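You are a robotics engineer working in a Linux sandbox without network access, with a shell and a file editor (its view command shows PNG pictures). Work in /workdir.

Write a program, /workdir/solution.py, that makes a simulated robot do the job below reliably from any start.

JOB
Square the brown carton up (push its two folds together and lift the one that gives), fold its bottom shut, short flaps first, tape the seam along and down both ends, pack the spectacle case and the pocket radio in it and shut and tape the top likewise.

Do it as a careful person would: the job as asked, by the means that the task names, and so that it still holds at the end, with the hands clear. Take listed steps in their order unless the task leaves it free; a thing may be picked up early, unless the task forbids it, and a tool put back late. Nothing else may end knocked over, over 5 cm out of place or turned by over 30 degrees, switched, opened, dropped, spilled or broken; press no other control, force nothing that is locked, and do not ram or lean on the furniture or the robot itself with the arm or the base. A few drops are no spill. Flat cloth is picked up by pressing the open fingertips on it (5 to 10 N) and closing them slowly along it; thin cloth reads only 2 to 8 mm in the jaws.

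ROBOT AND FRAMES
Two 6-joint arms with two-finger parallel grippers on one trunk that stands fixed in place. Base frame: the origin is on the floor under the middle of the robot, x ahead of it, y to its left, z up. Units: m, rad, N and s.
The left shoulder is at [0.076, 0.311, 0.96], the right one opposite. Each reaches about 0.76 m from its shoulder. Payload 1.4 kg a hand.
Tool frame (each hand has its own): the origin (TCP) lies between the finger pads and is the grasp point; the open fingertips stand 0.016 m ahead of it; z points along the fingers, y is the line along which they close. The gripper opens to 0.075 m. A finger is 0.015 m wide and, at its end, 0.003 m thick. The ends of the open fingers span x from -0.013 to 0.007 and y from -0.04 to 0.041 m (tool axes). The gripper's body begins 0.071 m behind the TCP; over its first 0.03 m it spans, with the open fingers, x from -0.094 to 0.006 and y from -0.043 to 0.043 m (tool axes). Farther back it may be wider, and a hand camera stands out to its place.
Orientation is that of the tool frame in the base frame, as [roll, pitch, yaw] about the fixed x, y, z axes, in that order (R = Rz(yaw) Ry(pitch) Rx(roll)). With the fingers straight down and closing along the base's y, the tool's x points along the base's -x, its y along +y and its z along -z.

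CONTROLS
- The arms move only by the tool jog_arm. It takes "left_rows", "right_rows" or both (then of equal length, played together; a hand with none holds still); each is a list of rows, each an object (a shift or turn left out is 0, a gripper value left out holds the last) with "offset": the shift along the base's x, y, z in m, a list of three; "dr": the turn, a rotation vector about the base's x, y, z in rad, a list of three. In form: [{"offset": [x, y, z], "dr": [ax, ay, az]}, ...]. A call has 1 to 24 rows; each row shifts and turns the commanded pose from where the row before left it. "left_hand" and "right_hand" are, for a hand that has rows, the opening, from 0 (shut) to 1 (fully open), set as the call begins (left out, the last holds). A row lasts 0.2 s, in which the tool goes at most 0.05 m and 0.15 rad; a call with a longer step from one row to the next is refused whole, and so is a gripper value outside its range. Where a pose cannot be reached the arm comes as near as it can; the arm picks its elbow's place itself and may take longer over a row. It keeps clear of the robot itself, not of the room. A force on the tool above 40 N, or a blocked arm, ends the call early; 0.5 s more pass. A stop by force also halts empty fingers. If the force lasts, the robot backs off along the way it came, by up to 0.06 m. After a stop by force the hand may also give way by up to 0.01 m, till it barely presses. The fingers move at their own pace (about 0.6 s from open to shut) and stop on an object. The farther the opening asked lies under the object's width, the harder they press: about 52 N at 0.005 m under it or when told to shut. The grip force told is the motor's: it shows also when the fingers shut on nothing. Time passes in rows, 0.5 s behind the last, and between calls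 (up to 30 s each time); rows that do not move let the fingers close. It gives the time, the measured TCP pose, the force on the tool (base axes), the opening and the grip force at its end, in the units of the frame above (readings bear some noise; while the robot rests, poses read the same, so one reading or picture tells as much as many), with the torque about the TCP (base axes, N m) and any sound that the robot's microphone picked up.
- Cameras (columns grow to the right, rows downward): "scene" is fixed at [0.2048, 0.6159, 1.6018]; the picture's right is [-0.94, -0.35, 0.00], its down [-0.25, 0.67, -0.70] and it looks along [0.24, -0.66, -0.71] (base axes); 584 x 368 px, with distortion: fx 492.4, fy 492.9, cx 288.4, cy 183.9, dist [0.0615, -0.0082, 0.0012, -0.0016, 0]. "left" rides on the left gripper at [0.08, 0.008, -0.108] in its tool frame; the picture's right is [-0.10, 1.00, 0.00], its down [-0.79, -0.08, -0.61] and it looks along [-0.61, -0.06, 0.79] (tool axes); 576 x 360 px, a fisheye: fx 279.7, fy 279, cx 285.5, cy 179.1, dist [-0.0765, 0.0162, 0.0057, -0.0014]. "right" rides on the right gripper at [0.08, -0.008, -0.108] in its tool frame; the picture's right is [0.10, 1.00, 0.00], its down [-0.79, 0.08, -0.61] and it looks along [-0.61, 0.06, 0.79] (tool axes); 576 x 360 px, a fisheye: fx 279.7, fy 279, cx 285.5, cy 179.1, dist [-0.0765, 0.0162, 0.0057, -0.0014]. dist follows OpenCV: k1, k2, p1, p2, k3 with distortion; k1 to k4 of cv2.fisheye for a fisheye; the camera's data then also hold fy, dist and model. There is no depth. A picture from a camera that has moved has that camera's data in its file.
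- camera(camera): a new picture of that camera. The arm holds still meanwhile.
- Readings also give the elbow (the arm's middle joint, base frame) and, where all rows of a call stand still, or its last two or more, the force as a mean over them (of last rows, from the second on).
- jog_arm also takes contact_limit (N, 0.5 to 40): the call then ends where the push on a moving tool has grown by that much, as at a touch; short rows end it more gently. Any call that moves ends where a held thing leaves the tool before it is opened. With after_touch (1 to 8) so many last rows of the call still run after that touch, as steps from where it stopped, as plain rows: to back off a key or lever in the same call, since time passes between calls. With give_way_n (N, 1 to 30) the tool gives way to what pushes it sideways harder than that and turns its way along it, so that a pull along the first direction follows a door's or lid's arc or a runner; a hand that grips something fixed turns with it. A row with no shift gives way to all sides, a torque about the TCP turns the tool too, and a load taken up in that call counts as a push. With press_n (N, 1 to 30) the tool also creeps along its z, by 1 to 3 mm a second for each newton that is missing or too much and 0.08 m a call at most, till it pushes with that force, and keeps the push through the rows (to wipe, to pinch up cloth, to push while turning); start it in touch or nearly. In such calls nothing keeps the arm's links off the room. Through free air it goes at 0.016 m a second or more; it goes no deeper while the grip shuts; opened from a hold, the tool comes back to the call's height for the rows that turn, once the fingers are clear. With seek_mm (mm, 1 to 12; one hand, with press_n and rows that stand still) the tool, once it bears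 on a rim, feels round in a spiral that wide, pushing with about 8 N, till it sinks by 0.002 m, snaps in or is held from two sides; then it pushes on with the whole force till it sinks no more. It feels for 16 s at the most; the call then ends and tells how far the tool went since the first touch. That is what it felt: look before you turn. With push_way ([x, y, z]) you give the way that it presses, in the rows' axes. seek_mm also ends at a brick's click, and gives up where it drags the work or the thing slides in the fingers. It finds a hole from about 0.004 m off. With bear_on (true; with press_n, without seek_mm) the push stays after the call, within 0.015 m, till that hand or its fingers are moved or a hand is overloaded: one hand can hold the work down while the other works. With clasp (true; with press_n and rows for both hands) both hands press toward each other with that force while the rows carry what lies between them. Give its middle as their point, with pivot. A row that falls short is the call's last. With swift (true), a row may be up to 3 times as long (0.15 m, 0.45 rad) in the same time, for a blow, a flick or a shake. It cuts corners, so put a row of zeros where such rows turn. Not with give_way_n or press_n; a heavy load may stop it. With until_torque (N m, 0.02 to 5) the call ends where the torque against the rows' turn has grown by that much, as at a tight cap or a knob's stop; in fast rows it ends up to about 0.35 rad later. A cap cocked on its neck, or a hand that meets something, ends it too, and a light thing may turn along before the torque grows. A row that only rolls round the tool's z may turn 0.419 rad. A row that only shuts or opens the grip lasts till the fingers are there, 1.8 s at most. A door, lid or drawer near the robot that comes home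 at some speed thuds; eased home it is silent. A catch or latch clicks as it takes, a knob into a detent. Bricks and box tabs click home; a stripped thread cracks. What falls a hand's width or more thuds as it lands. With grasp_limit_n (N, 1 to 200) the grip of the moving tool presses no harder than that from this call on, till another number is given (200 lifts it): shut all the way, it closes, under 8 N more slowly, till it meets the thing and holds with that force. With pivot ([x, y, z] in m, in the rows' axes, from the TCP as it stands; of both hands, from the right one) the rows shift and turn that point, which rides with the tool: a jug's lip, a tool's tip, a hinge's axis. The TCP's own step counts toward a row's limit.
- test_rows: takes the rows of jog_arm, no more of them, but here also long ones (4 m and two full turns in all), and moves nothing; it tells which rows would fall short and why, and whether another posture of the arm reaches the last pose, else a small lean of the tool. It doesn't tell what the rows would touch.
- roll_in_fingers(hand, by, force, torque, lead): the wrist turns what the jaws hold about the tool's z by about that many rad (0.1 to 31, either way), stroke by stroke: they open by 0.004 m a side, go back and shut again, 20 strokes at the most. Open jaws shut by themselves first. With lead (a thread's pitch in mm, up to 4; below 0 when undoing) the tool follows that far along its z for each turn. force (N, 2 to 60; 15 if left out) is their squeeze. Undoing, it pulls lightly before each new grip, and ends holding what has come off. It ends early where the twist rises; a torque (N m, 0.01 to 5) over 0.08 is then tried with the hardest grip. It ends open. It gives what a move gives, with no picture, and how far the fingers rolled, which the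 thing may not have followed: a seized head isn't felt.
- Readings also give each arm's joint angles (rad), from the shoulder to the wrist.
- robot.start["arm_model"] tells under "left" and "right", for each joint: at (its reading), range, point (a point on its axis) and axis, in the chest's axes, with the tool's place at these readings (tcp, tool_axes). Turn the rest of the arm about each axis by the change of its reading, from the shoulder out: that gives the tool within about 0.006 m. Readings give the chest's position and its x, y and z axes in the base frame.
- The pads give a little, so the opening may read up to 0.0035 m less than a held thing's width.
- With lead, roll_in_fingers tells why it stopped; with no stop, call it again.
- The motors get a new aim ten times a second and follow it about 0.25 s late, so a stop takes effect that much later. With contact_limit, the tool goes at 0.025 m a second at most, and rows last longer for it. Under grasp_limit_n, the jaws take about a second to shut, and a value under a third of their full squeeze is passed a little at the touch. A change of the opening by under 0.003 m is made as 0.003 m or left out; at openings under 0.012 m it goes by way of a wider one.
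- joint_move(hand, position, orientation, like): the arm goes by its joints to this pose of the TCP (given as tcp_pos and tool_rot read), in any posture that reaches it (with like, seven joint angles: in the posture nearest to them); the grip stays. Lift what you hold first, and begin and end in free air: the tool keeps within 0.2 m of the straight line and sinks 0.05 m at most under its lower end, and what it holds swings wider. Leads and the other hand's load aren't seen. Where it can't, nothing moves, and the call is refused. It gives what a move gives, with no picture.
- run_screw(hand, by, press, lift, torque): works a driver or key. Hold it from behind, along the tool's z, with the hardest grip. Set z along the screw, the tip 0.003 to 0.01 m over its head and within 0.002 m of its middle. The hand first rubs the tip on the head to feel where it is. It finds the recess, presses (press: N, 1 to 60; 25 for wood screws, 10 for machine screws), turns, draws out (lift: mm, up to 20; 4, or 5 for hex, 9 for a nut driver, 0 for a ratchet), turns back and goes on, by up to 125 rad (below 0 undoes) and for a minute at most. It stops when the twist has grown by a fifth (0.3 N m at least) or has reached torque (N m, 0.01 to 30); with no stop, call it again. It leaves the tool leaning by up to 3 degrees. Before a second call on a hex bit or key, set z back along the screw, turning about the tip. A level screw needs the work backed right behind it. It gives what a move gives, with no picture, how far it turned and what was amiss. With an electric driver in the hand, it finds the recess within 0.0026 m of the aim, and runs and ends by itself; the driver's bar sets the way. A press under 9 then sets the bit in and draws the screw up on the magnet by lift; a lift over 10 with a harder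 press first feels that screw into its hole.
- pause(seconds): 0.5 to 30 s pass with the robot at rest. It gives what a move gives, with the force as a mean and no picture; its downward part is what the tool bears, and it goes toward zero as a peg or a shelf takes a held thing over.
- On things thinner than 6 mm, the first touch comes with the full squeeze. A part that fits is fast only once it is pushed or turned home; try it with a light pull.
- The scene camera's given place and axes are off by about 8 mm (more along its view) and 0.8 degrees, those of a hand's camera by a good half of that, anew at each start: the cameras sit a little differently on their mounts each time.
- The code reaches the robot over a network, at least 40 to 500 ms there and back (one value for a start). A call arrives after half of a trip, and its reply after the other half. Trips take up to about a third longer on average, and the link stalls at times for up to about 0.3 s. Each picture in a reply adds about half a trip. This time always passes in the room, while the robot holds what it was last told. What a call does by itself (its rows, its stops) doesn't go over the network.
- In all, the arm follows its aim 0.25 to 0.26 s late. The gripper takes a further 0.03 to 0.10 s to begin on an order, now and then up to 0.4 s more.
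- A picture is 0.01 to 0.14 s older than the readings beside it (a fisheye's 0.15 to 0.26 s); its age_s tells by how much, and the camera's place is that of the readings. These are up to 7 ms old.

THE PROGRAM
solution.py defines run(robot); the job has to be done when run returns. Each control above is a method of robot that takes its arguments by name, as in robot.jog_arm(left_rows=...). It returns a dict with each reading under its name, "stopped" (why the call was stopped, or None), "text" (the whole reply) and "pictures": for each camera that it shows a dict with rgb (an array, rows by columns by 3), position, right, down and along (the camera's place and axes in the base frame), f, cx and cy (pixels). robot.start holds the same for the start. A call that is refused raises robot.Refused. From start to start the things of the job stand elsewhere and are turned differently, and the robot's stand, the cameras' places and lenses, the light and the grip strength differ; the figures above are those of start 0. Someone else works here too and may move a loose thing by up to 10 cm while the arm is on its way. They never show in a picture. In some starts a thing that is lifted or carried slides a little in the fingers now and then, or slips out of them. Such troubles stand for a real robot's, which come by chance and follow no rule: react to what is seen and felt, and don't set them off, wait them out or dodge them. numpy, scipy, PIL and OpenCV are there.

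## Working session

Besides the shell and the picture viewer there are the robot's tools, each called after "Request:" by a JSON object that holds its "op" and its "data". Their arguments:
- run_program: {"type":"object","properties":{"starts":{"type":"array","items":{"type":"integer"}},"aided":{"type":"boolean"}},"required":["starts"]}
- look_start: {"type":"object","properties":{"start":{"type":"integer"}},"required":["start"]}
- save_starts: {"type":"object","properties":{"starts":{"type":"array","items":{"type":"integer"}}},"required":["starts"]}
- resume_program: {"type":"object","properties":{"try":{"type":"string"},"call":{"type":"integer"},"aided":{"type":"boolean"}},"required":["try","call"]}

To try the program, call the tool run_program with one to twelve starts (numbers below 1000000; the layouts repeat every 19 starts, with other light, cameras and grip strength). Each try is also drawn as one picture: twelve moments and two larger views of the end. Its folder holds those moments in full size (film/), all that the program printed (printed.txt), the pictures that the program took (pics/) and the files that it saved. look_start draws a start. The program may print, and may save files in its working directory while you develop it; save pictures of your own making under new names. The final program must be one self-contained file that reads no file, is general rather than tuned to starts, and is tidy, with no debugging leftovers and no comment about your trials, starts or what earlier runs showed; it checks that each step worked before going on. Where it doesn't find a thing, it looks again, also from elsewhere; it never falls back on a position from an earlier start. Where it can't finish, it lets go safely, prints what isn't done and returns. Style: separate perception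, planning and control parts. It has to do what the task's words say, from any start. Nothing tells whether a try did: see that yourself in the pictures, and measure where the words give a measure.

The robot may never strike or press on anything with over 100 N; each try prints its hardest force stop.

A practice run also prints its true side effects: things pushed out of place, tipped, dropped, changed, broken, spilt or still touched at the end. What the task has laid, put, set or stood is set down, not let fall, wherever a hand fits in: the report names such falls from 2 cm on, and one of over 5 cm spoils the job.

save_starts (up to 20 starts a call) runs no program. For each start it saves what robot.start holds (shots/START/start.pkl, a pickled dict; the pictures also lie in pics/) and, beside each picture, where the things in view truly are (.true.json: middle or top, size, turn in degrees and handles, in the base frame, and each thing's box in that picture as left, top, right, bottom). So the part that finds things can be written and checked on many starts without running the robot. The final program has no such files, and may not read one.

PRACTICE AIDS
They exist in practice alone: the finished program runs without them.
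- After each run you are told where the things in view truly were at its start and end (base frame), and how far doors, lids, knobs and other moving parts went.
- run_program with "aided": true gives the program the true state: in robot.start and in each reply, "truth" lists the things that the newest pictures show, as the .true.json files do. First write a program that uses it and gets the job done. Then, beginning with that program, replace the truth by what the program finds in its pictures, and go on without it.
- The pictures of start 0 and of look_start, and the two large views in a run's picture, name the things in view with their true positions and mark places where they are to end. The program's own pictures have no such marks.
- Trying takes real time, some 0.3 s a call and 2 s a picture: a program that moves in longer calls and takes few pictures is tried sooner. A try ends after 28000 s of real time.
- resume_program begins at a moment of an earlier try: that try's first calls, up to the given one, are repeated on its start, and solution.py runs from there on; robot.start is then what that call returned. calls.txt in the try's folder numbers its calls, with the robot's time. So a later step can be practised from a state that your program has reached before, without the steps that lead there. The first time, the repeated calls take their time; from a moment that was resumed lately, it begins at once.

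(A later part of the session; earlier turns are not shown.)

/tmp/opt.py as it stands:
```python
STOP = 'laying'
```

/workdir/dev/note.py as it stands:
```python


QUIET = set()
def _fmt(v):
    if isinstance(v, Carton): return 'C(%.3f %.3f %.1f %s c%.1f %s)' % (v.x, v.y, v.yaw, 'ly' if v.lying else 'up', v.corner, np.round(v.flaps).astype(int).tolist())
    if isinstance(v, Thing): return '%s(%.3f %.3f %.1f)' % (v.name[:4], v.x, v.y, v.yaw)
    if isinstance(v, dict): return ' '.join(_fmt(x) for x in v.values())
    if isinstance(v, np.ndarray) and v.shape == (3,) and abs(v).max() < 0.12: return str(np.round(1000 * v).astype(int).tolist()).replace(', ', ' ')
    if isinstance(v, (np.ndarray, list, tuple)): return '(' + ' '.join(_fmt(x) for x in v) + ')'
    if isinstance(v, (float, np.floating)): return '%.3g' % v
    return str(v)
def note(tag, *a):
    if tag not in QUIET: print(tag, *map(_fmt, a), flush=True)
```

```bash
cd /workdir; ls; ls dev dev/src; wc -l dev/src/*; cat dev/go.sh; cat dev/hook.py; cat dev/h_sq.py; tail -5 solution.py
```

```text
__pycache__
dev
pics
runs
shots
solution.py
start0
dev:
build.sh
c1.py
c2.py
c3.py
c4.py
c5.py
c6.py
dry.py
dry.sh
e1.py
e10.py
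e11.py
e12.py
e13.py
e14.py
e15.py
e16.py
e17.py
e18.py
e19.py
e2.py
e20.py
e21.py
e22.py
e23.py
e24.py
e25.py
e26.py
e27.py
e3.py
e4.py
e5.py
e6.py
e7.py
e8.py
e9.py
ed.py
fake.py
go.sh
h_sq.py
h_trace.py
h_x1.py
hook.py
lay.py
lay2.py
lay3.py
layouts.pkl
lib0.py
lib1.py
lib2.py
lib3.py
lib4.py
lib5.py
lib6.py
mk.sh
mklay.py
mont.py
note.py
off.py
plan.py
q1.py
q2.py
q3.py
q4.py
q5.py
q6.py
q7.py
s1.py
s2.py
s3.py
s4.py
sim.py
simr.py
src
survey.py
t0.py
t1.py
t2.py
tru.py

dev/src:
1_geometry.py
2_robot.py
3_things.py
4_perception.py
5_planning.py
6_control.py
7_skills.py
8_job.py
   142 dev/src/1_geometry.py
   104 dev/src/2_robot.py
   310 dev/src/3_things.py
   321 dev/src/4_perception.py
   627 dev/src/5_planning.py
   239 dev/src/6_control.py
   515 dev/src/7_skills.py
   163 dev/src/8_job.py
  2421 total
#!/bin/bash
# go.sh [-s 'stop step'] [-r runs/NNN_startS/state_C.pkl] [extra hook files]: dev build
cd /workdir; : > /tmp/opt.py
while getopts "s:r:" o; do case $o in
 s) echo "STOP = '$OPTARG'" >> /tmp/opt.py;;
 r) python -c "import base64,zlib;print('RESUME =',repr(base64.b64encode(zlib.compress(open('$OPTARG','rb').read()))))" >> /tmp/opt.py;;
esac; done; shift $((OPTIND-1))
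cat dev/src/*.py dev/note.py dev/hook.py /tmp/opt.py "$@" > solution.py; python -m py_compile solution.py


# ---- dev hook: truth log, saved state
import pickle, base64, zlib, traceback, sys, time, dataclasses, os
CALL = [0]; TRUTH = {}; SHOTS = []; LOG = []; STOP = None; RESUME = None; JOB = [None]
def freeze(v):
    if isinstance(v, type): return ('@t', v.__name__)
    if dataclasses.is_dataclass(v): return ('@d', type(v).__name__, {f.name: freeze(getattr(v, f.name)) for f in dataclasses.fields(v)})
    if isinstance(v, (World, Calibration)): return ('@o', type(v).__name__, freeze(vars(v)))
    if isinstance(v, (Stroke, Box)): return ('@s', tuple(v), type(v).__name__)
    if isinstance(v, dict): return {k: freeze(x) for k, x in v.items()}
    if isinstance(v, (list, tuple)): return type(v)(freeze(x) for x in v)
    return v.copy() if isinstance(v, np.ndarray) else v
def thaw(v):
    if isinstance(v, tuple) and v and isinstance(v[0], str):
        if v[0] == '@t': return globals()[v[1]]
        if v[0] == '@s': return globals()[v[2]](*v[1])
        if v[0] == '@d':
            K = globals()[v[1]]; return K(**{k: thaw(x) for k, x in v[2].items() if k in {f.name for f in dataclasses.fields(K)}})
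        if v[0] == '@o':
            o = globals()[v[1]](); vars(o).update(thaw(v[2])); return o
    if isinstance(v, dict): return {k: thaw(x) for k, x in v.items()}
    if isinstance(v, (list, tuple)): return type(v)(thaw(x) for x in v)
    return v
def true_carton(T):
    W = {n.split()[2]: t for n, t in T.items() if n.endswith('wall')}; C = {k: np.array(t['centre']) for k, t in W.items()}
    f = T.get('brown carton'); o = {}
    if f: C['front'] = np.array(f['centre']); o['yaw'] = f['yaw']; o['tilt'] = f['tilt']
    for k in ('left', 'right', 'back'):
        if k in W: o['corner'] = W[k]['now'] if k != 'back' else 180 - W[k]['now']; break
    for a, b in (('front', 'back'), ('left', 'right')):
        if a in C and b in C: o['c'] = (C[a] + C[b]) / 2
    if 'c' not in o and f and f['tilt'] < 3 and 'corner' in o: o['c'] = C['front'] + 0.075 * cos(o['corner']) * heading(f['yaw'])
    if 'left' in C and 'right' in C: o['yaw'] = bearing(C['right'] - C['left']); o['roll'] = np.degrees(np.arcsin(unit(C['right'] - C['left'])[2]))
    o['flaps'] = ' '.join(m[0] + ':' + '/'.join('%.0f' % T[n]['now'] if n in T else '-' for n in ('brown carton %s %s flap' % (w, m) for w in ('left', 'right', 'front', 'back'))) for m in ('bottom', 'top'))
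    return o
def true_other(T, name):
    n = {'tape gun': 'red tape gun'}.get(name, name)
    if n not in T: return None
    t = T[n]; c = np.array(t['centre'])
    if name == 'tape gun': c = c + yawed(t['yaw']) @ [-0.075, -0.018, 0]
    return dict(c=c, yaw=t['yaw'] + 90 * (name == 'spectacle case'), tilt=t['tilt'])
def versus(thing, T):
    o = true_carton(T) if thing.name == 'carton' else true_other(T, thing.name)
    if not o or not T: return ''
    s = 'ERR'
    if 'c' in o: s += ' %.0f %.0f' % tuple(1000 * (thing.place - o['c'])[:2]) + ' z%.3f' % o['c'][2]
    if 'yaw' in o: s += ' y%.1f' % wrap(thing.yaw - o['yaw'], 180)
    if 'tilt' in o: s += ' t%d' % o['tilt']
    if 'corner' in o: s += ' c=%.0f' % o['corner']
    return s + ' ' + o.get('flaps', '')
_call, _view, _locate, _shoot, _survey = Arms.call, Eyes.view, Eyes.locate, Eyes.shoot, Eyes.survey
def call_(self, control, **a):
    CALL[0] += 1; r = _call(self, control, **a)
    if control == 'camera': TRUTH.update({t['name']: t for t in r.get('truth', [])})
    if r.get('stopped') or any('out of reach' in k for k in r): both('  #%d STOP' % CALL[0], str(r.get('stopped'))[:150], [k[-110:] for k in r if 'out of reach' in k])
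    if r.get('heard') and str(r['heard']).replace('rip', '').replace('snap', '').strip(', '): both('  #%d heard' % CALL[0], str(r['heard'])[:60])
    return r
def view_(self, name, picture, reading):
    v = _view(self, name, picture, reading)
    v.raw = dict(name=name, call=CALL[0] if reading is not self.arms.robot.start else 0, lens={k: x for k, x in picture.items() if k != 'rgb'}, tint=v.tint,
                 reading={k: x for k, x in reading.items() if k not in ('pictures', 'text', 'truth', 'arm_model')}, shapes={h: hand_spheres(reading[h + '_finger_gap']) for h in HANDS})
    return v
def shoot_(self, *a, **k):
    TRUTH.clear(); return _shoot(self, *a, **k)
def dump():
    pickle.dump(LOG, open('looks.pkl', 'wb'))
def locate_(self, name, views, *a, **k):
    LOG.append(dict(name=name, call=CALL[0], views=[v.raw for v in views], world=freeze(self.world), cal=freeze(self.calibration), truth=dict(TRUTH), args=freeze((a, k)),
                    by=[sys._getframe(i).f_code.co_name for i in (1, 2, 3)])); dump()
    SEEN.clear(); ok = _locate(self, name, views, *a, **k)
    (both if not ok or 'look' not in QUIET else lambda *a: print(*a, file=DETAIL, flush=True))('  #%d look' % CALL[0], 'ok' if ok else 'NO', *SEEN, _fmt(self.world.things[name]), versus(self.world.things[name], TRUTH))
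    return ok
_load = Eyes.locate_load
def load_(self, hand, views):
    LOG.append(dict(name='load', call=CALL[0], views=[v.raw for v in views], world=freeze(self.world), cal=freeze(self.calibration), truth=dict(TRUTH), hand=hand, load=freeze(self.arms.load[hand]), by=[sys._getframe(i).f_code.co_name for i in (1, 2, 3)])); dump()
    return _load(self, hand, views)
Eyes.locate_load = load_
def survey_(self, views):
    ok = _survey(self, views); print('  #%d survey' % CALL[0], ok, *[n[:4] + ' ' + versus(t, TRUTH).split(' b:')[0] for n, t in self.world.things.items() if n not in ('tray', 'leaflet')]); return ok
Arms.call, Eyes.view, Eyes.locate, Eyes.shoot, Eyes.survey = call_, view_, locate_, shoot_, survey_
def both(*a): print(*a); print(*a, file=DETAIL, flush=True)
TROUBLES = []; MOST = 3
SEEN = []; _note = note
def note(tag, *a):
    if tag == 'locate': SEEN.append(','.join('%.2f/%.1f' % (s.agreement, 1000 * s.doubt) for s in a[1]))
    elif tag == 'TROUBLE':
        both('#%d TROUBLE' % CALL[0], [f.name for f in traceback.extract_tb(a[0].__traceback__)[1:] if f.name not in ('<lambda>', 'follow', 'send', 'sweep', 'track')]); TROUBLES.append(1)
        if len(TROUBLES) >= MOST: raise KeyboardInterrupt
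    elif tag in QUIET: print(tag, *map(_fmt, a), file=DETAIL, flush=True)
    else: _note(tag, *a)
    if tag == 'STEP':
        j = JOB[0]; print('#%d t=%.0f' % (CALL[0], j.arms.reading['time']), a[0], file=DETAIL)
        pickle.dump(dict(call=CALL[0], step=a[0], job=freeze({k: v for k, v in vars(j).items() if k not in ('arms', 'eyes')}), tints=j.eyes.tints,
                         arms=freeze({k: v for k, v in vars(j.arms).items() if k not in ('robot', 'reading')})), open('state_%d.pkl' % CALL[0], 'wb'))
        print('#%d %s' % (CALL[0], a[0][:12]), end=' ')
        if STOP and a[0].startswith(STOP): raise KeyboardInterrupt
QUIET |= {'upend', 'clasp', 'crease', 'fold', 'roll', 'attitude', 'survey', 'STEP', 'steadying', 'packing for', 'look', 'gap', 'pressing', 'strokes', 'upending', 'creasing', 'peek', 'squaring place', 'folding place', 'taping place', 'tipping place', 'parking place', 'packing place'}
DETAIL = open('detail.txt', 'w') if 'OFFLINE' not in globals() else open(os.devnull, 'w')
_init, _steps, _run = Job.__init__, Job.steps, run
def init_(self, robot):
    _init(self, robot); JOB[0] = self
    if RESUME:
        S = pickle.loads(zlib.decompress(base64.b64decode(RESUME))); CALL[0] = S['call']
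        vars(self).update(thaw(S['job'])); vars(self.arms).update(thaw(S['arms'])); self.eyes = Eyes(self.arms, self.world); self.eyes.tints = S['tints']; self.first = S['step']
        for n in self.world.things: self.world.otherwise.setdefault(n, ())
def steps_(self):
    L = _steps(self); first = vars(self).pop('first', None)
    return L[[s[0] for s in L].index(first):] if first else L
Job.__init__, Job.steps = init_, steps_
def run(robot):
    t = time.process_time()
    try: _run(robot)
    except KeyboardInterrupt: pass
    except Exception as e: print('#%d FAIL' % CALL[0], repr(e), [f.name + ':%d' % f.lineno for f in traceback.extract_tb(e.__traceback__)[2:]])
    print('end #%d t=%.0f cpu=%.0f' % (CALL[0], JOB[0].arms.reading['time'], time.process_time() - t))


_send = Arms.send
def send_(self, aims, step=0.02, **o):
    e = _send(self, aims, step, **o)
    f = sys._getframe(1)
    while f and f.f_code.co_name not in ('prise', 'erect', 'travel'): f = f.f_back
    if f and f.f_code.co_name != 'travel':
        A = yawed(JOB[0].world.carton.yaw)
        print('   #%d' % CALL[0], f.f_code.co_name, *[h[0] + _fmt(np.clip(e[h] @ A, -.119, .119)) + 'F' + str(np.round(aims[h][-1].force @ A).astype(int).tolist()).replace(', ', ' ') + 'o%d' % (1000 * norm(self.command[h][0] - read_pose(self.reading, h)[0])) for h in aims])
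    return e
Arms.send = send_
    if f and f.f_code.co_name != 'travel':
        A = yawed(JOB[0].world.carton.yaw)
        print('   #%d' % CALL[0], f.f_code.co_name, *[h[0] + _fmt(np.clip(e[h] @ A, -.119, .119)) + 'F' + str(np.round(aims[h][-1].force @ A).astype(int).tolist()).replace(', ', ' ') + 'o%d' % (1000 * norm(self.command[h][0] - read_pose(self.reading, h)[0])) for h in aims])
    return e
Arms.send = send_
```

```bash
cd /workdir; cat dev/src/8_job*
```

```text
# ======================================================================================================================
# The job
# ======================================================================================================================
class Job(Worker):
    """The steps of the job, made of the skills. Each step goes on from the state that the things are found in."""
    TRIES = 4

    def __init__(self, robot):
        super().__init__(robot)
        self.gun_home, self.prisings = None, 0

    def open_up(self):
        """Gets the flat carton's folds apart; each time with the fingertips held in another way."""
        for _ in range(3):
            target = squaring_place(self.world)
            if target.apart(self.world.carton) < 0.01:
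                break
            self.drag(target)
            self.check(Carton.name)
        self.prisings += 1
        self.prise(min(19 + self.prisings, 23), Squaring.PRISING_ATTITUDES[(self.prisings - 1) % 3])

    def square_up(self):
        for _ in range(6):
            corner = self.world.carton.corner
            if corner > 86:
                return
            self.open_up() if corner < 6.5 else self.erect(4)
            self.check(Carton.name)
        raise Trouble('the carton does not stay square')

    def stand_up(self, place):
        if self.world.carton.lying:
            self.upend(place(replace(self.world.carton, lying=False), self.world))
            if self.check(Carton.name).lying:
                raise Trouble('the carton does not stand')

    def move_carton(self, place):
        """Slides the carton to the place that a plan gives for it, unless it is there."""
        target = place(self.world.carton, self.world)
        for within in (0.012, 0.03, 0.03):
            if self.world.carton.apart(target) < within:
                return
            self.shift(target)
            self.check(Carton.name)

    def fold_long_flaps(self):
        self.move_carton(taping_place)
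        self.fold({'left': Stroke(FAR, -0.003, 90), 'right': Stroke(NEAR, 0.003, 90)})
        self.arms.wait(4)
        note('peek', 'held')
        self.let_go(*HANDS)
        self.world.put(self.world.carton.folded({NEAR: 50, FAR: 50}), self.world.carton.folded({NEAR: 10, FAR: 10}))
        if min(self.check(Carton.name).flaps[NEAR:]) < 36:
            raise Trouble('the long flaps do not stay folded')

    def fold_bottom(self):
        if max(self.world.carton.flaps[NEAR:]) < 20:
            self.fold(*({'left': Stroke(LEFT, side, 154), 'right': Stroke(RIGHT, side, 154)} for side in (-0.04, 0)))
            self.arms.wait(8)
            note('peek', 'held')
            self.let_go(*HANDS)
            self.world.put(self.world.carton.folded({LEFT: 90, RIGHT: 90}))
        self.fold_long_flaps()

    def fold_top(self):
        if max(self.world.carton.flaps[NEAR:]) < 20:
            self.move_carton(folding_place)
            self.fold(*({'left': Stroke(LEFT, side, 157), 'right': Stroke(RIGHT, -0.033, 106, 6)} for side in (-0.04, 0)))
            self.arms.wait(8)
            note('peek', 'held')
            self.let_go('left')
            self.world.put(self.world.carton.folded({LEFT: 92}))
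            self.crease(FAR)
            self.let_go('right')
            self.world.put(self.world.carton.folded({RIGHT: 90}))
        if self.world.carton.flaps[NEAR] < 20:
            self.crease(NEAR)
        note('peek', 'both')
        self.fold_long_flaps()

    def park_gun(self):
        """Turns the tape gun on the table so that it can be taken for taping."""
        def plan(gun, carrying):
            if self.gun_home is None:
                self.gun_home, self.world.reserved = gun, gun.hull()
            return parking_place(gun, carrying, self.world.carton, self.world)

        self.move_gun(plan)

    def return_gun(self):
        self.move_gun(lambda gun, carrying: resting_place(self.gun_home, carrying, self.world), self.gun_home)

    def seal(self):
        if not self.arms.load['right']:
            self.take('right', TAPING, 200, 0.1)
        self.tape()
        self.lay_back('right')
        self.check_tape()

    def turn_over(self):
        if not self.world.carton.lying:
            self.move_carton(tipping_place)
            self.tip_over()
            if not self.check(Carton.name).lying:
                raise Trouble('the carton does not lie on its side')

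    def clear_hands(self):
        for hand in HANDS:
            if self.arms.load[hand]:
                self.lay_back(hand)
            self.stand_by(hand, self.world.carton)

    def steps(self):
        return [('finding the things', self.survey),
                ('squaring the carton up', self.square_up),
                ('standing it bottom up', lambda: self.stand_up(folding_place)),
                ('folding the bottom shut', self.fold_bottom),
                ('laying the tape gun ready', self.park_gun),
                ('taping the bottom', self.seal),
                ('turning the carton over', self.turn_over),
                ('standing it on its bottom', lambda: self.stand_up(packing_place)),
                ('packing the spectacle case', lambda: self.pack(Case.name)),
                ('packing the pocket radio', lambda: self.pack(Radio.name)),
                ('folding the top shut', self.fold_top),
                ('taping the top', self.seal),
                ('putting the tape gun back', self.return_gun),
                ('taking the hands clear', self.clear_hands)]

    def persist(self, step):
        """Does a step; where it goes wrong, frees the hands, looks again and tries anew. Tells whether it got done."""
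        for attempt in range(self.TRIES):
            try:
                if attempt:
                    self.recover()
                    if Carton.name in self.world.things:
                        self.check(Carton.name)
                step()
                return True
            except Trouble as trouble:
                note('TROUBLE', trouble)
                print(f'Trouble: {trouble}.')
        return False

    def give_up(self):
        """Lets go safely and leaves the tape gun where it belongs."""
        self.persist(self.recover)
        if self.gun_home is not None:
            self.persist(self.return_gun)
        if Carton.name in self.world.things:
            self.persist(self.clear_hands)


def run(robot):
    job = Job(robot)
    steps = job.steps()
    for number, (name, step) in enumerate(steps):
        note('STEP', name)
        if not job.persist(step):
            job.give_up()
            print('Not done: ' + '; '.join(name for name, _ in steps[number:]) + '.')
            return
    print('The carton is packed and taped.')
```

Request:
{"op": "run_program", "data": {"starts": [10,14,15,17], "aided": true}}

```text
start 10: the program ran to its end; ended at 375 s after 191 calls; force stops 0; side effects: none; picture: runs/074_start10/film.png
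truly, at the start (base frame, m): spectacle case middle [0.457, 0.122, 0.757], turned 118.0 degrees; brown carton inside top [0.375, -0.116, 0.813], turned -108.0 degrees; pocket radio middle [0.42, 0.196, 0.77], turned -156.0 degrees; brown carton back bottom flap middle [0.288, -0.245, 0.746], turned to 0.0 degrees (shut 90.0, open 0.0); brown carton back wall middle [0.368, -0.27, 0.746], turned to 178.0 degrees (shut 90.0, open 0.0); brown carton right bottom flap middle [0.281, -0.28, 0.739], turned to -0.0 degrees (shut 90.0, open 0.0); brown carton right wall middle [0.357, -0.304, 0.739], turned to 2.0 degrees (shut 90.0, open 0.0); brown carton front bottom flap middle [0.333, -0.102, 0.737], turned to 0.0 degrees (shut 90.0, open 0.0); brown carton left bottom flap middle [0.347, -0.07, 0.743], turned to 0.0 degrees (shut 90.0, open 0.0); brown carton left wall middle [0.424, -0.094, 0.743], turned to 2.0 degrees (shut 90.0, open 0.0); brown carton back top flap middle [0.447, -0.296, 0.746], turned to 0.0 degrees (shut 90.0, open 0.0); brown carton right top flap middle [0.433, -0.328, 0.739], turned to -0.0 degrees (shut 90.0, open 0.0); brown carton front top flap middle [0.493, -0.153, 0.737], turned to 0.0 degrees (shut 90.0, open 0.0); lost property tray middle [0.439, 0.158, 0.742], turned 116.0 degrees; brown carton left top flap middle [0.5, -0.118, 0.743], turned to 0.0 degrees (shut 90.0, open 0.0); red tape gun middle [0.469, -0.496, 0.764], turned 22.0 degrees
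truly, at the end (base frame, m): brown carton middle [0.388, -0.178, 0.856], turned -50.0 degrees; spectacle case middle [0.457, 0.125, 0.757], turned 118.0 degrees; brown carton inside top [0.447, -0.129, 0.896], turned -50.0 degrees; pocket radio middle [0.421, 0.199, 0.77], turned -156.0 degrees; brown carton front bottom flap middle [0.411, -0.159, 0.925], turned to 52.5 degrees (shut 90.0, open 0.0); brown carton back bottom flap middle [0.487, -0.103, 0.925], turned to 52.5 degrees (shut 90.0, open 0.0); brown carton left bottom flap middle [0.4, -0.076, 0.897], turned to 91.3 degrees (shut 90.0, open 0.0); brown carton right bottom flap middle [0.498, -0.186, 0.896], turned to 93.8 degrees (shut 90.0, open 0.0); brown carton back wall middle [0.51, -0.084, 0.856], turned to 92.6 degrees (shut 90.0, open 0.0); brown carton left wall middle [0.377, -0.046, 0.856], turned to 87.4 degrees (shut 90.0, open 0.0); brown carton right wall middle [0.521, -0.216, 0.856], turned to 87.4 degrees (shut 90.0, open 0.0); brown carton front top flap middle [0.388, -0.178, 0.773], turned to 0.4 degrees (shut 90.0, open 0.0); brown carton right top flap middle [0.521, -0.217, 0.777], turned to -0.0 degrees (shut 90.0, open 0.0); brown carton back top flap middle [0.509, -0.085, 0.773], turned to 2.0 degrees (shut 90.0, open 0.0); brown carton left top flap middle [0.377, -0.046, 0.777], turned to 0.0 degrees (shut 90.0, open 0.0); red tape gun middle [0.469, -0.496, 0.764], turned 22.0 degrees
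truly, parts that move: brown carton back bottom flap turns from 90 (shut) to 0 (open) degrees: 0 at the start, -7.6 to 89.5 on the way, 52.5 at the end; brown carton back wall turns from 90 (shut) to 0 (open) degrees: 178 at the start, 45 to 178 on the way, 92.6 at the end; brown carton right bottom flap turns from 90 (shut) to 0 (open) degrees: -0 at the start, -0 to 154.9 on the way, 93.8 at the end; brown carton right wall turns from 90 (shut) to 0 (open) degrees: 2 at the start, 2 to 135 on the way, 87.4 at the end; brown carton front bottom flap turns from 90 (shut) to 0 (open) degrees: 0 at the start, -1.5 to 90.3 on the way, 52.5 at the end; brown carton left bottom flap turns from 90 (shut) to 0 (open) degrees: 0 at the start, 0 to 151 on the way, 91.3 at the end; brown carton left wall turns from 90 (shut) to 0 (open) degrees: 2 at the start, 2 to 135 on the way, 87.4 at the end; brown carton back top flap turns from 90 (shut) to 0 (open) degrees: 0 at the start, 0 to 7.1 on the way, 2 at the end
#0 finding the    #6 survey True cart ERR 7 1 z0.741 y0.1 c=2 tape ERR 11 0 z0.764 y0.3 t0  pock ERR 6 5 z0.770 y0.3 t0  spec ERR 6 4 z0.757 y0.4 t0 
#6 squaring the    #13 prise l[-2 2 2]F[0 0 0]o2 r[2 1 2]F[0 0 0]o2
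   #14 prise l[-2 -5 -1]F[0 0 -6]o30 r[1 -3 2]F[0 0 -3]o8
   #15 prise l[0 -5 0]F[3 0 -6]o26 r[-6 -6 3]F[-6 0 -3]o19
   #16 prise l[6 -6 2]F[18 0 -6]o75 r[-10 -8 -1]F[-20 0 0]o73
   #17 prise l[5 -6 1]F[17 0 -6]o70 r[-8 -11 -4]F[-18 0 -2]o66
   #18 prise l[0 -5 0]F[5 0 -6]o28 r[-6 -8 -4]F[-6 0 -2]o11
   #19 prise l[-1 -5 0]F[2 0 -3]o13 r[-1 1 1]F[0 0 0]o2
   #20 prise l[6 -5 -5]F[0 0 0]o6 r[-3 -3 -2]F[0 0 0]o3
   #31 erect l[1 1 4]F[0 0 0]o3 r[2 -1 0]F[0 0 0]o2
   #32 erect l[0 -1 0]F[0 0 0]o3 r[0 -1 0]F[0 0 0]o1
   #33 erect l[-4 -5 -2]F[0 0 -6]o30 r[-1 0 -1]F[0 0 0]o1
   #34 erect l[1 -6 0]F[6 0 -6]o30 r[-12 0 3]F[-8 0 0]o18
   #36 erect l[-2 -6 -1]F[1 0 -3]o14 r[-7 -2 3]F[-1 0 -4]o13
   #37 erect l[-1 -5 -9]F[0 0 0]o7
   #39 erect r[12 -5 2]F[0 0 -5]o20
   #41 erect r[-1 -1 2]F[0 0 0]o2
#45 standing it  #69 folding the  #139 TROUBLE ['fold_bottom', 'fold_long_flaps']
Trouble: the long flaps do not stay folded.
#191 laying the t end #191 t=373 cpu=40

start 14: the program ran to its end; ended at 326 s after 198 calls; force stops 0; side effects: none; picture: runs/074_start14/film.png
truly, at the start (base frame, m): brown carton middle [0.472, -0.085, 0.737], turned -77.0 degrees; spectacle case middle [0.486, 0.201, 0.757], turned -89.0 degrees; brown carton inside top [0.433, -0.094, 0.813], turned -77.0 degrees; pocket radio middle [0.484, 0.119, 0.77], turned -3.0 degrees; brown carton front bottom flap middle [0.39, -0.104, 0.737], turned to 0.0 degrees (shut 90.0, open 0.0); brown carton left bottom flap middle [0.386, -0.069, 0.743], turned to 0.0 degrees (shut 90.0, open 0.0); brown carton back bottom flap middle [0.423, -0.25, 0.746], turned to 0.0 degrees (shut 90.0, open 0.0); brown carton left wall middle [0.464, -0.051, 0.743], turned to 2.0 degrees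 (shut 90.0, open 0.0); brown carton back wall middle [0.505, -0.232, 0.746], turned to 178.0 degrees (shut 90.0, open 0.0); brown carton left top flap middle [0.542, -0.034, 0.743], turned to 0.0 degrees (shut 90.0, open 0.0); brown carton front top flap middle [0.554, -0.067, 0.737], turned to 0.0 degrees (shut 90.0, open 0.0); brown carton back top flap middle [0.587, -0.213, 0.746], turned to 0.0 degrees (shut 90.0, open 0.0); lost property tray middle [0.485, 0.161, 0.742], turned -91.0 degrees
truly, at the end (base frame, m): brown carton middle [0.368, -0.19, 0.856], turned -47.0 degrees; spectacle case middle [0.486, 0.201, 0.757], turned -89.0 degrees; brown carton inside top [0.424, -0.137, 0.896], turned -47.0 degrees; pocket radio middle [0.483, 0.134, 0.77], turned -4.0 degrees; brown carton back bottom flap middle [0.462, -0.109, 0.927], turned to 50.3 degrees (shut 90.0, open 0.0); brown carton front bottom flap middle [0.39, -0.169, 0.926], turned to 51.8 degrees (shut 90.0, open 0.0); brown carton left bottom flap middle [0.374, -0.087, 0.896], turned to 93.5 degrees (shut 90.0, open 0.0); brown carton right bottom flap middle [0.478, -0.192, 0.899], turned to 89.3 degrees (shut 90.0, open 0.0); brown carton back wall middle [0.484, -0.089, 0.856], turned to 92.5 degrees (shut 90.0, open 0.0); brown carton left wall middle [0.349, -0.058, 0.856], turned to 87.5 degrees (shut 90.0, open 0.0); brown carton right wall middle [0.503, -0.221, 0.856], turned to 87.5 degrees (shut 90.0, open 0.0); brown carton back top flap middle [0.483, -0.09, 0.773], turned to 1.3 degrees (shut 90.0, open 0.0); brown carton front top flap middle [0.368, -0.19, 0.773], turned to -0.3 degrees (shut 90.0, open 0.0); brown carton left top flap middle [0.35, -0.059, 0.777], turned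 to 1.3 degrees (shut 90.0, open 0.0); brown carton right top flap middle [0.503, -0.221, 0.777], turned to -0.0 degrees (shut 90.0, open 0.0); lost property tray middle [0.485, 0.161, 0.742], turned -91.0 degrees
truly, parts that move: brown carton front bottom flap turns from 90 (shut) to 0 (open) degrees: 0 at the start, -1.8 to 89.8 on the way, 51.8 at the end; brown carton left bottom flap turns from 90 (shut) to 0 (open) degrees: 0 at the start, 0 to 154.6 on the way, 93.5 at the end; brown carton back bottom flap turns from 90 (shut) to 0 (open) degrees: 0 at the start, -9.8 to 86.7 on the way, 50.3 at the end; brown carton left wall turns from 90 (shut) to 0 (open) degrees: 2 at the start, 2 to 135 on the way, 87.5 at the end; brown carton back wall turns from 90 (shut) to 0 (open) degrees: 178 at the start, 45 to 178 on the way, 92.5 at the end; brown carton left top flap turns from 90 (shut) to 0 (open) degrees: 0 at the start, 0 to 1.7 on the way, 1.3 at the end; brown carton front top flap turns from 90 (shut) to 0 (open) degrees: 0 at the start, -3.6 to 1.4 on the way, -0.3 at the end; brown carton back top flap turns from 90 (shut) to 0 (open) degrees: 0 at the start, 0 to 9.1 on the way, 1.3 at the end
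#0 finding the    #6 survey True cart ERR 8 -7 z0.742 y-0.3 t0 c=2 tape ERR 9 -13 z0.764 y0.0 t0  pock ERR 8 -2 z0.770 y-0.8 t0  spec ERR 8 -1 z0.757 y-0.0 t0 
#6 squaring the    #30 prise l[0 -2 1]F[0 0 0]o2 r[1 0 3]F[0 0 0]o3
   #31 prise l[0 1 2]F[0 0 0]o2 r[1 1 2]F[0 0 0]o4
   #32 prise l[-7 -4 -5]F[0 0 -6]o27 r[0 -4 -1]F[0 0 -3]o13
   #33 prise l[-5 -6 -4]F[3 0 -6]o18 r[-14 -5 0]F[-6 0 -3]o28
   #34 prise l[1 -6 -2]F[18 0 -6]o72 r[-20 -4 -3]F[-20 0 0]o97
   #35 prise l[0 -3 -2]F[17 0 -6]o67 r[-18 -8 -7]F[-18 0 -2]o94
   #36 prise l[-2 0 -3]F[5 0 -6]o18 r[-9 -7 -11]F[-6 0 -2]o18
   #37 prise l[-3 0 -3]F[2 0 -3]o9 r[-1 1 1]F[0 0 0]o4
   #38 prise l[2 -1 -2]F[0 0 0]o2 r[-5 -2 -7]F[0 0 0]o4
   #49 erect l[1 0 5]F[0 0 0]o5 r[2 1 1]F[0 0 0]o1
   #50 erect l[0 -1 0]F[0 0 0]o3 r[2 1 1]F[0 0 0]o3
   #51 erect l[-7 -5 -5]F[0 0 -6]o28 r[7 1 0]F[0 0 0]o9
   #52 erect l[-2 -6 -4]F[6 0 -6]o20 r[-18 -3 2]F[-8 0 0]o31
   #54 erect l[-5 -4 -4]F[1 0 -3]o11 r[-2 -1 2]F[-1 0 -4]o26
   #55 erect l[-1 1 -5]F[0 0 0]o2
   #57 erect r[6 -13 -14]F[0 0 -5]o9
   #59 erect r[-2 1 -3]F[0 0 0]o1
#63 standing it  #86 folding the  #149 TROUBLE ['fold_bottom', 'fold_long_flaps', 'fold']
Trouble: a flap does not fold.
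#198 laying the t end #198 t=325 cpu=41

start 15: the program ran to its end; ended at 269 s after 161 calls; force stops 0; side effects: none; picture: runs/074_start15/film.png
truly, at the start (base frame, m): brown carton middle [0.526, -0.253, 0.737], turned -84.0 degrees; spectacle case middle [0.528, 0.08, 0.757], turned -45.0 degrees; brown carton inside top [0.487, -0.257, 0.813], turned -84.0 degrees; pocket radio middle [0.584, 0.021, 0.77], turned 41.0 degrees; brown carton left bottom flap middle [0.443, -0.226, 0.743], turned to 0.0 degrees (shut 90.0, open 0.0); brown carton front bottom flap middle [0.443, -0.261, 0.737], turned to 0.0 degrees (shut 90.0, open 0.0); brown carton back bottom flap middle [0.458, -0.41, 0.746], turned to 0.0 degrees (shut 90.0, open 0.0); brown carton left wall middle [0.522, -0.218, 0.743], turned to 2.0 degrees (shut 90.0, open 0.0); brown carton back wall middle [0.541, -0.402, 0.746], turned to 178.0 degrees (shut 90.0, open 0.0); brown carton left top flap middle [0.602, -0.21, 0.743], turned to 0.0 degrees (shut 90.0, open 0.0); brown carton front top flap middle [0.609, -0.244, 0.737], turned to 0.0 degrees (shut 90.0, open 0.0); brown carton back top flap middle [0.624, -0.394, 0.746], turned to 0.0 degrees (shut 90.0, open 0.0)
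truly, at the end (base frame, m): brown carton middle [0.437, -0.209, 0.856], turned -40.0 degrees; spectacle case middle [0.529, 0.082, 0.757], turned -44.0 degrees; brown carton inside top [0.487, -0.15, 0.896], turned -40.0 degrees; pocket radio middle [0.592, 0.031, 0.77], turned 40.0 degrees; brown carton front bottom flap middle [0.452, -0.191, 0.932], turned to 37.5 degrees (shut 90.0, open 0.0); brown carton back bottom flap middle [0.526, -0.113, 0.932], turned to 37.4 degrees (shut 90.0, open 0.0); brown carton left bottom flap middle [0.432, -0.106, 0.899], turned to 88.4 degrees (shut 90.0, open 0.0); brown carton right bottom flap middle [0.547, -0.199, 0.899], turned to 89.2 degrees (shut 90.0, open 0.0); brown carton back wall middle [0.541, -0.096, 0.856], turned to 92.5 degrees (shut 90.0, open 0.0); brown carton left wall middle [0.403, -0.08, 0.856], turned to 87.5 degrees (shut 90.0, open 0.0); brown carton front top flap middle [0.438, -0.209, 0.773], turned to 0.5 degrees (shut 90.0, open 0.0); brown carton back top flap middle [0.54, -0.096, 0.773], turned to 1.1 degrees (shut 90.0, open 0.0); brown carton left top flap middle [0.403, -0.08, 0.777], turned to -0.0 degrees (shut 90.0, open 0.0); brown carton right top flap middle [0.575, -0.224, 0.777], turned to -0.1 degrees (shut 90.0, open 0.0); lost property tray middle [0.557, 0.053, 0.742], turned -46.0 degrees; carton leaflet middle [0.844, -0.263, 0.868], turned -98.0 degrees
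truly, parts that move: brown carton left bottom flap turns from 90 (shut) to 0 (open) degrees: 0 at the start, 0 to 139.7 on the way, 88.4 at the end; brown carton front bottom flap turns from 90 (shut) to 0 (open) degrees: 0 at the start, -1 to 67 on the way, 37.5 at the end; brown carton back bottom flap turns from 90 (shut) to 0 (open) degrees: 0 at the start, -6.6 to 79.9 on the way, 37.4 at the end; brown carton left wall turns from 90 (shut) to 0 (open) degrees: 2 at the start, 2 to 135 on the way, 87.5 at the end; brown carton back wall turns from 90 (shut) to 0 (open) degrees: 178 at the start, 45 to 178 on the way, 92.5 at the end; brown carton left top flap turns from 90 (shut) to 0 (open) degrees: 0 at the start, 0 to 0 on the way, -0 at the end; brown carton front top flap turns from 90 (shut) to 0 (open) degrees: 0 at the start, -3.8 to 1.4 on the way, 0.5 at the end; brown carton back top flap turns from 90 (shut) to 0 (open) degrees: 0 at the start, 0 to 9.6 on the way, 1.1 at the end
#0 finding the    #6 survey True cart ERR 2 -8 z0.742 y-0.8 t0 c=2 tape ERR 0 -11 z0.764 y0.5 t0  pock ERR 8 -6 z0.770 y-1.1 t0  spec ERR 6 -4 z0.757 y0.2 t0 
#6 squaring the    #33 prise l[0 -1 3]F[0 0 0]o2 r[1 -1 3]F[0 0 0]o3
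   #34 prise l[1 -1 1]F[0 0 0]o3 r[0 0 -1]F[0 0 0]o1
   #35 prise l[-3 -4 -1]F[0 0 -6]o48 r[1 -1 0]F[0 0 -3]o11
   #36 prise l[0 -6 0]F[3 0 -6]o36 r[-10 -4 1]F[-6 0 -3]o32
   #37 prise l[7 -8 3]F[18 0 -6]o80 r[-15 -4 -3]F[-20 0 0]o102
   #38 prise l[6 -8 3]F[17 0 -6]o74 r[-14 -6 -5]F[-18 0 -2]o98
   #39 prise l[2 -6 1]F[5 0 -6]o32 r[-9 -5 -9]F[-6 0 -2]o16
   #40 prise l[0 -5 1]F[2 0 -3]o18 r[1 3 1]F[0 0 0]o4
   #41 prise l[2 -1 -6]F[0 0 0]o5 r[-3 2 -9]F[0 0 0]o7
   #52 erect l[2 -1 3]F[0 0 0]o4 r[4 0 0]F[0 0 0]o3
   #53 erect l[0 -2 -1]F[0 0 0]o3 r[4 0 0]F[0 0 0]o6
   #54 erect l[0 -1 0]F[0 0 0]o3 r[3 0 0]F[0 0 0]o8
   #55 erect l[-4 -4 -1]F[0 0 -6]o46 r[4 2 -1]F[0 0 0]o12
   #56 erect l[0 -7 1]F[6 0 -6]o31 r[-14 -2 1]F[-8 0 0]o41
   #58 erect l[-2 -4 -1]F[1 0 -3]o19 r[-7 1 3]F[-1 0 -4]o30
   #59 erect l[1 2 -3]F[0 0 0]o2
   #61 erect r[5 -20 -11]F[0 0 -5]o8
   #63 erect r[-4 -2 -2]F[0 0 0]o1
#67 standing it  #90 folding the  #161 laying the t end #161 t=268 cpu=32

start 17: the program ran to its end; ended at 320 s after 214 calls; force stops 0; side effects: none; picture: runs/074_start17/film.png
truly, at the start (base frame, m): brown carton middle [0.473, -0.094, 0.737], turned -69.0 degrees; spectacle case middle [0.558, 0.113, 0.757], turned 104.0 degrees; brown carton inside top [0.436, -0.108, 0.813], turned -69.0 degrees; pocket radio middle [0.54, 0.193, 0.77], turned -169.0 degrees; red tape gun middle [0.511, -0.548, 0.764], turned 6.0 degrees; brown carton back bottom flap middle [0.449, -0.264, 0.746], turned to 0.0 degrees (shut 90.0, open 0.0); brown carton back wall middle [0.527, -0.234, 0.746], turned to 178.0 degrees (shut 90.0, open 0.0)
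truly, at the end (base frame, m): brown carton middle [0.405, -0.231, 0.856], turned -46.0 degrees; spectacle case middle [0.558, 0.122, 0.757], turned 99.0 degrees; brown carton inside top [0.461, -0.178, 0.896], turned -46.0 degrees; pocket radio middle [0.542, 0.197, 0.77], turned -171.0 degrees; brown carton front bottom flap middle [0.427, -0.21, 0.926], turned to 51.9 degrees (shut 90.0, open 0.0); brown carton back bottom flap middle [0.499, -0.15, 0.926], turned to 52.0 degrees (shut 90.0, open 0.0); brown carton left bottom flap middle [0.411, -0.128, 0.899], turned to 89.2 degrees (shut 90.0, open 0.0); brown carton right bottom flap middle [0.515, -0.232, 0.896], turned to 93.3 degrees (shut 90.0, open 0.0); brown carton back wall middle [0.52, -0.129, 0.856], turned to 92.6 degrees (shut 90.0, open 0.0); brown carton left wall middle [0.385, -0.099, 0.856], turned to 87.4 degrees (shut 90.0, open 0.0); brown carton right wall middle [0.54, -0.261, 0.856], turned to 87.4 degrees (shut 90.0, open 0.0); brown carton front top flap middle [0.405, -0.231, 0.773], turned to 0.4 degrees (shut 90.0, open 0.0); brown carton back top flap middle [0.52, -0.13, 0.773], turned to 1.8 degrees (shut 90.0, open 0.0); brown carton left top flap middle [0.386, -0.1, 0.777], turned to 1.3 degrees (shut 90.0, open 0.0); brown carton right top flap middle [0.54, -0.261, 0.777], turned to -0.1 degrees (shut 90.0, open 0.0); red tape gun middle [0.511, -0.548, 0.764], turned 6.0 degrees
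truly, parts that move: brown carton back bottom flap turns from 90 (shut) to 0 (open) degrees: 0 at the start, -9.4 to 88.8 on the way, 52 at the end; brown carton back wall turns from 90 (shut) to 0 (open) degrees: 178 at the start, 45 to 178 on the way, 92.6 at the end; brown carton left bottom flap turns from 90 (shut) to 0 (open) degrees: 0 at the start, 0 to 147 on the way, 89.2 at the end; brown carton left wall turns from 90 (shut) to 0 (open) degrees: 2 at the start, 2 to 135 on the way, 87.4 at the end; brown carton left top flap turns from 90 (shut) to 0 (open) degrees: 0 at the start, 0 to 3.6 on the way, 1.3 at the end; brown carton front bottom flap turns from 90 (shut) to 0 (open) degrees: 0 at the start, -2.2 to 90.3 on the way, 51.9 at the end; brown carton front top flap turns from 90 (shut) to 0 (open) degrees: 0 at the start, -3.1 to 3.1 on the way, 0.4 at the end; brown carton back top flap turns from 90 (shut) to 0 (open) degrees: 0 at the start, 0 to 11.7 on the way, 1.8 at the end
#0 finding the    #6 survey True cart ERR 2 -5 z0.742 y-0.2 t0 c=2 tape ERR 2 -6 z0.764 y-0.5 t0  pock ERR 5 -1 z0.770 y-0.5 t0  spec ERR 3 -4 z0.757 y0.3 t0 
#6 squaring the    #30 prise l[0 2 3]F[0 0 0]o3 r[2 0 3]F[0 0 0]o3
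   #31 prise l[-1 0 0]F[0 0 0]o2 r[0 0 1]F[0 0 0]o3
   #32 prise l[-7 -4 -3]F[0 0 -6]o25 r[0 -3 -1]F[0 0 -3]o11
   #33 prise l[-6 -5 -3]F[3 0 -6]o13 r[-13 -6 -1]F[-6 0 -3]o29
   #34 prise l[-1 -4 0]F[18 0 -6]o78 r[-19 -5 -3]F[-20 0 0]o99
   #35 prise l[-1 -4 -1]F[17 0 -6]o72 r[-17 -6 -6]F[-18 0 -2]o95
   #36 prise l[-3 -2 -2]F[5 0 -6]o11 r[-10 -7 -9]F[-6 0 -2]o16
   #37 prise l[-3 -2 -2]F[2 0 -3]o6 r[0 -1 0]F[0 0 0]o3
   #38 prise l[3 -1 -4]F[0 0 0]o2 r[-3 -2 -8]F[0 0 0]o5
   #49 erect l[2 1 3]F[0 0 0]o3 r[2 0 2]F[0 0 0]o3
   #50 erect l[0 -1 0]F[0 0 0]o2 r[2 0 1]F[0 0 0]o4
   #51 erect l[-8 -5 -4]F[0 0 -6]o22 r[5 1 -2]F[0 0 0]o8
   #52 erect l[0 -3 -2]F[6 0 -6]o11 r[-11 -2 -1]F[-8 0 0]o40
   #54 erect l[-2 -2 -3]F[1 0 -3]o8 r[7 0 2]F[-1 0 -4]o31
   #55 erect l[0 -1 -3]F[0 0 0]o2
   #57 erect r[14 -14 -7]F[0 0 -5]o19
   #59 erect r[-2 -1 -4]F[0 0 0]o1
#63 standing it  #91 folding the  #160 TROUBLE ['fold_bottom', 'fold_long_flaps']
Trouble: the long flaps do not stay folded.
#214 laying the t end #214 t=319 cpu=43
```

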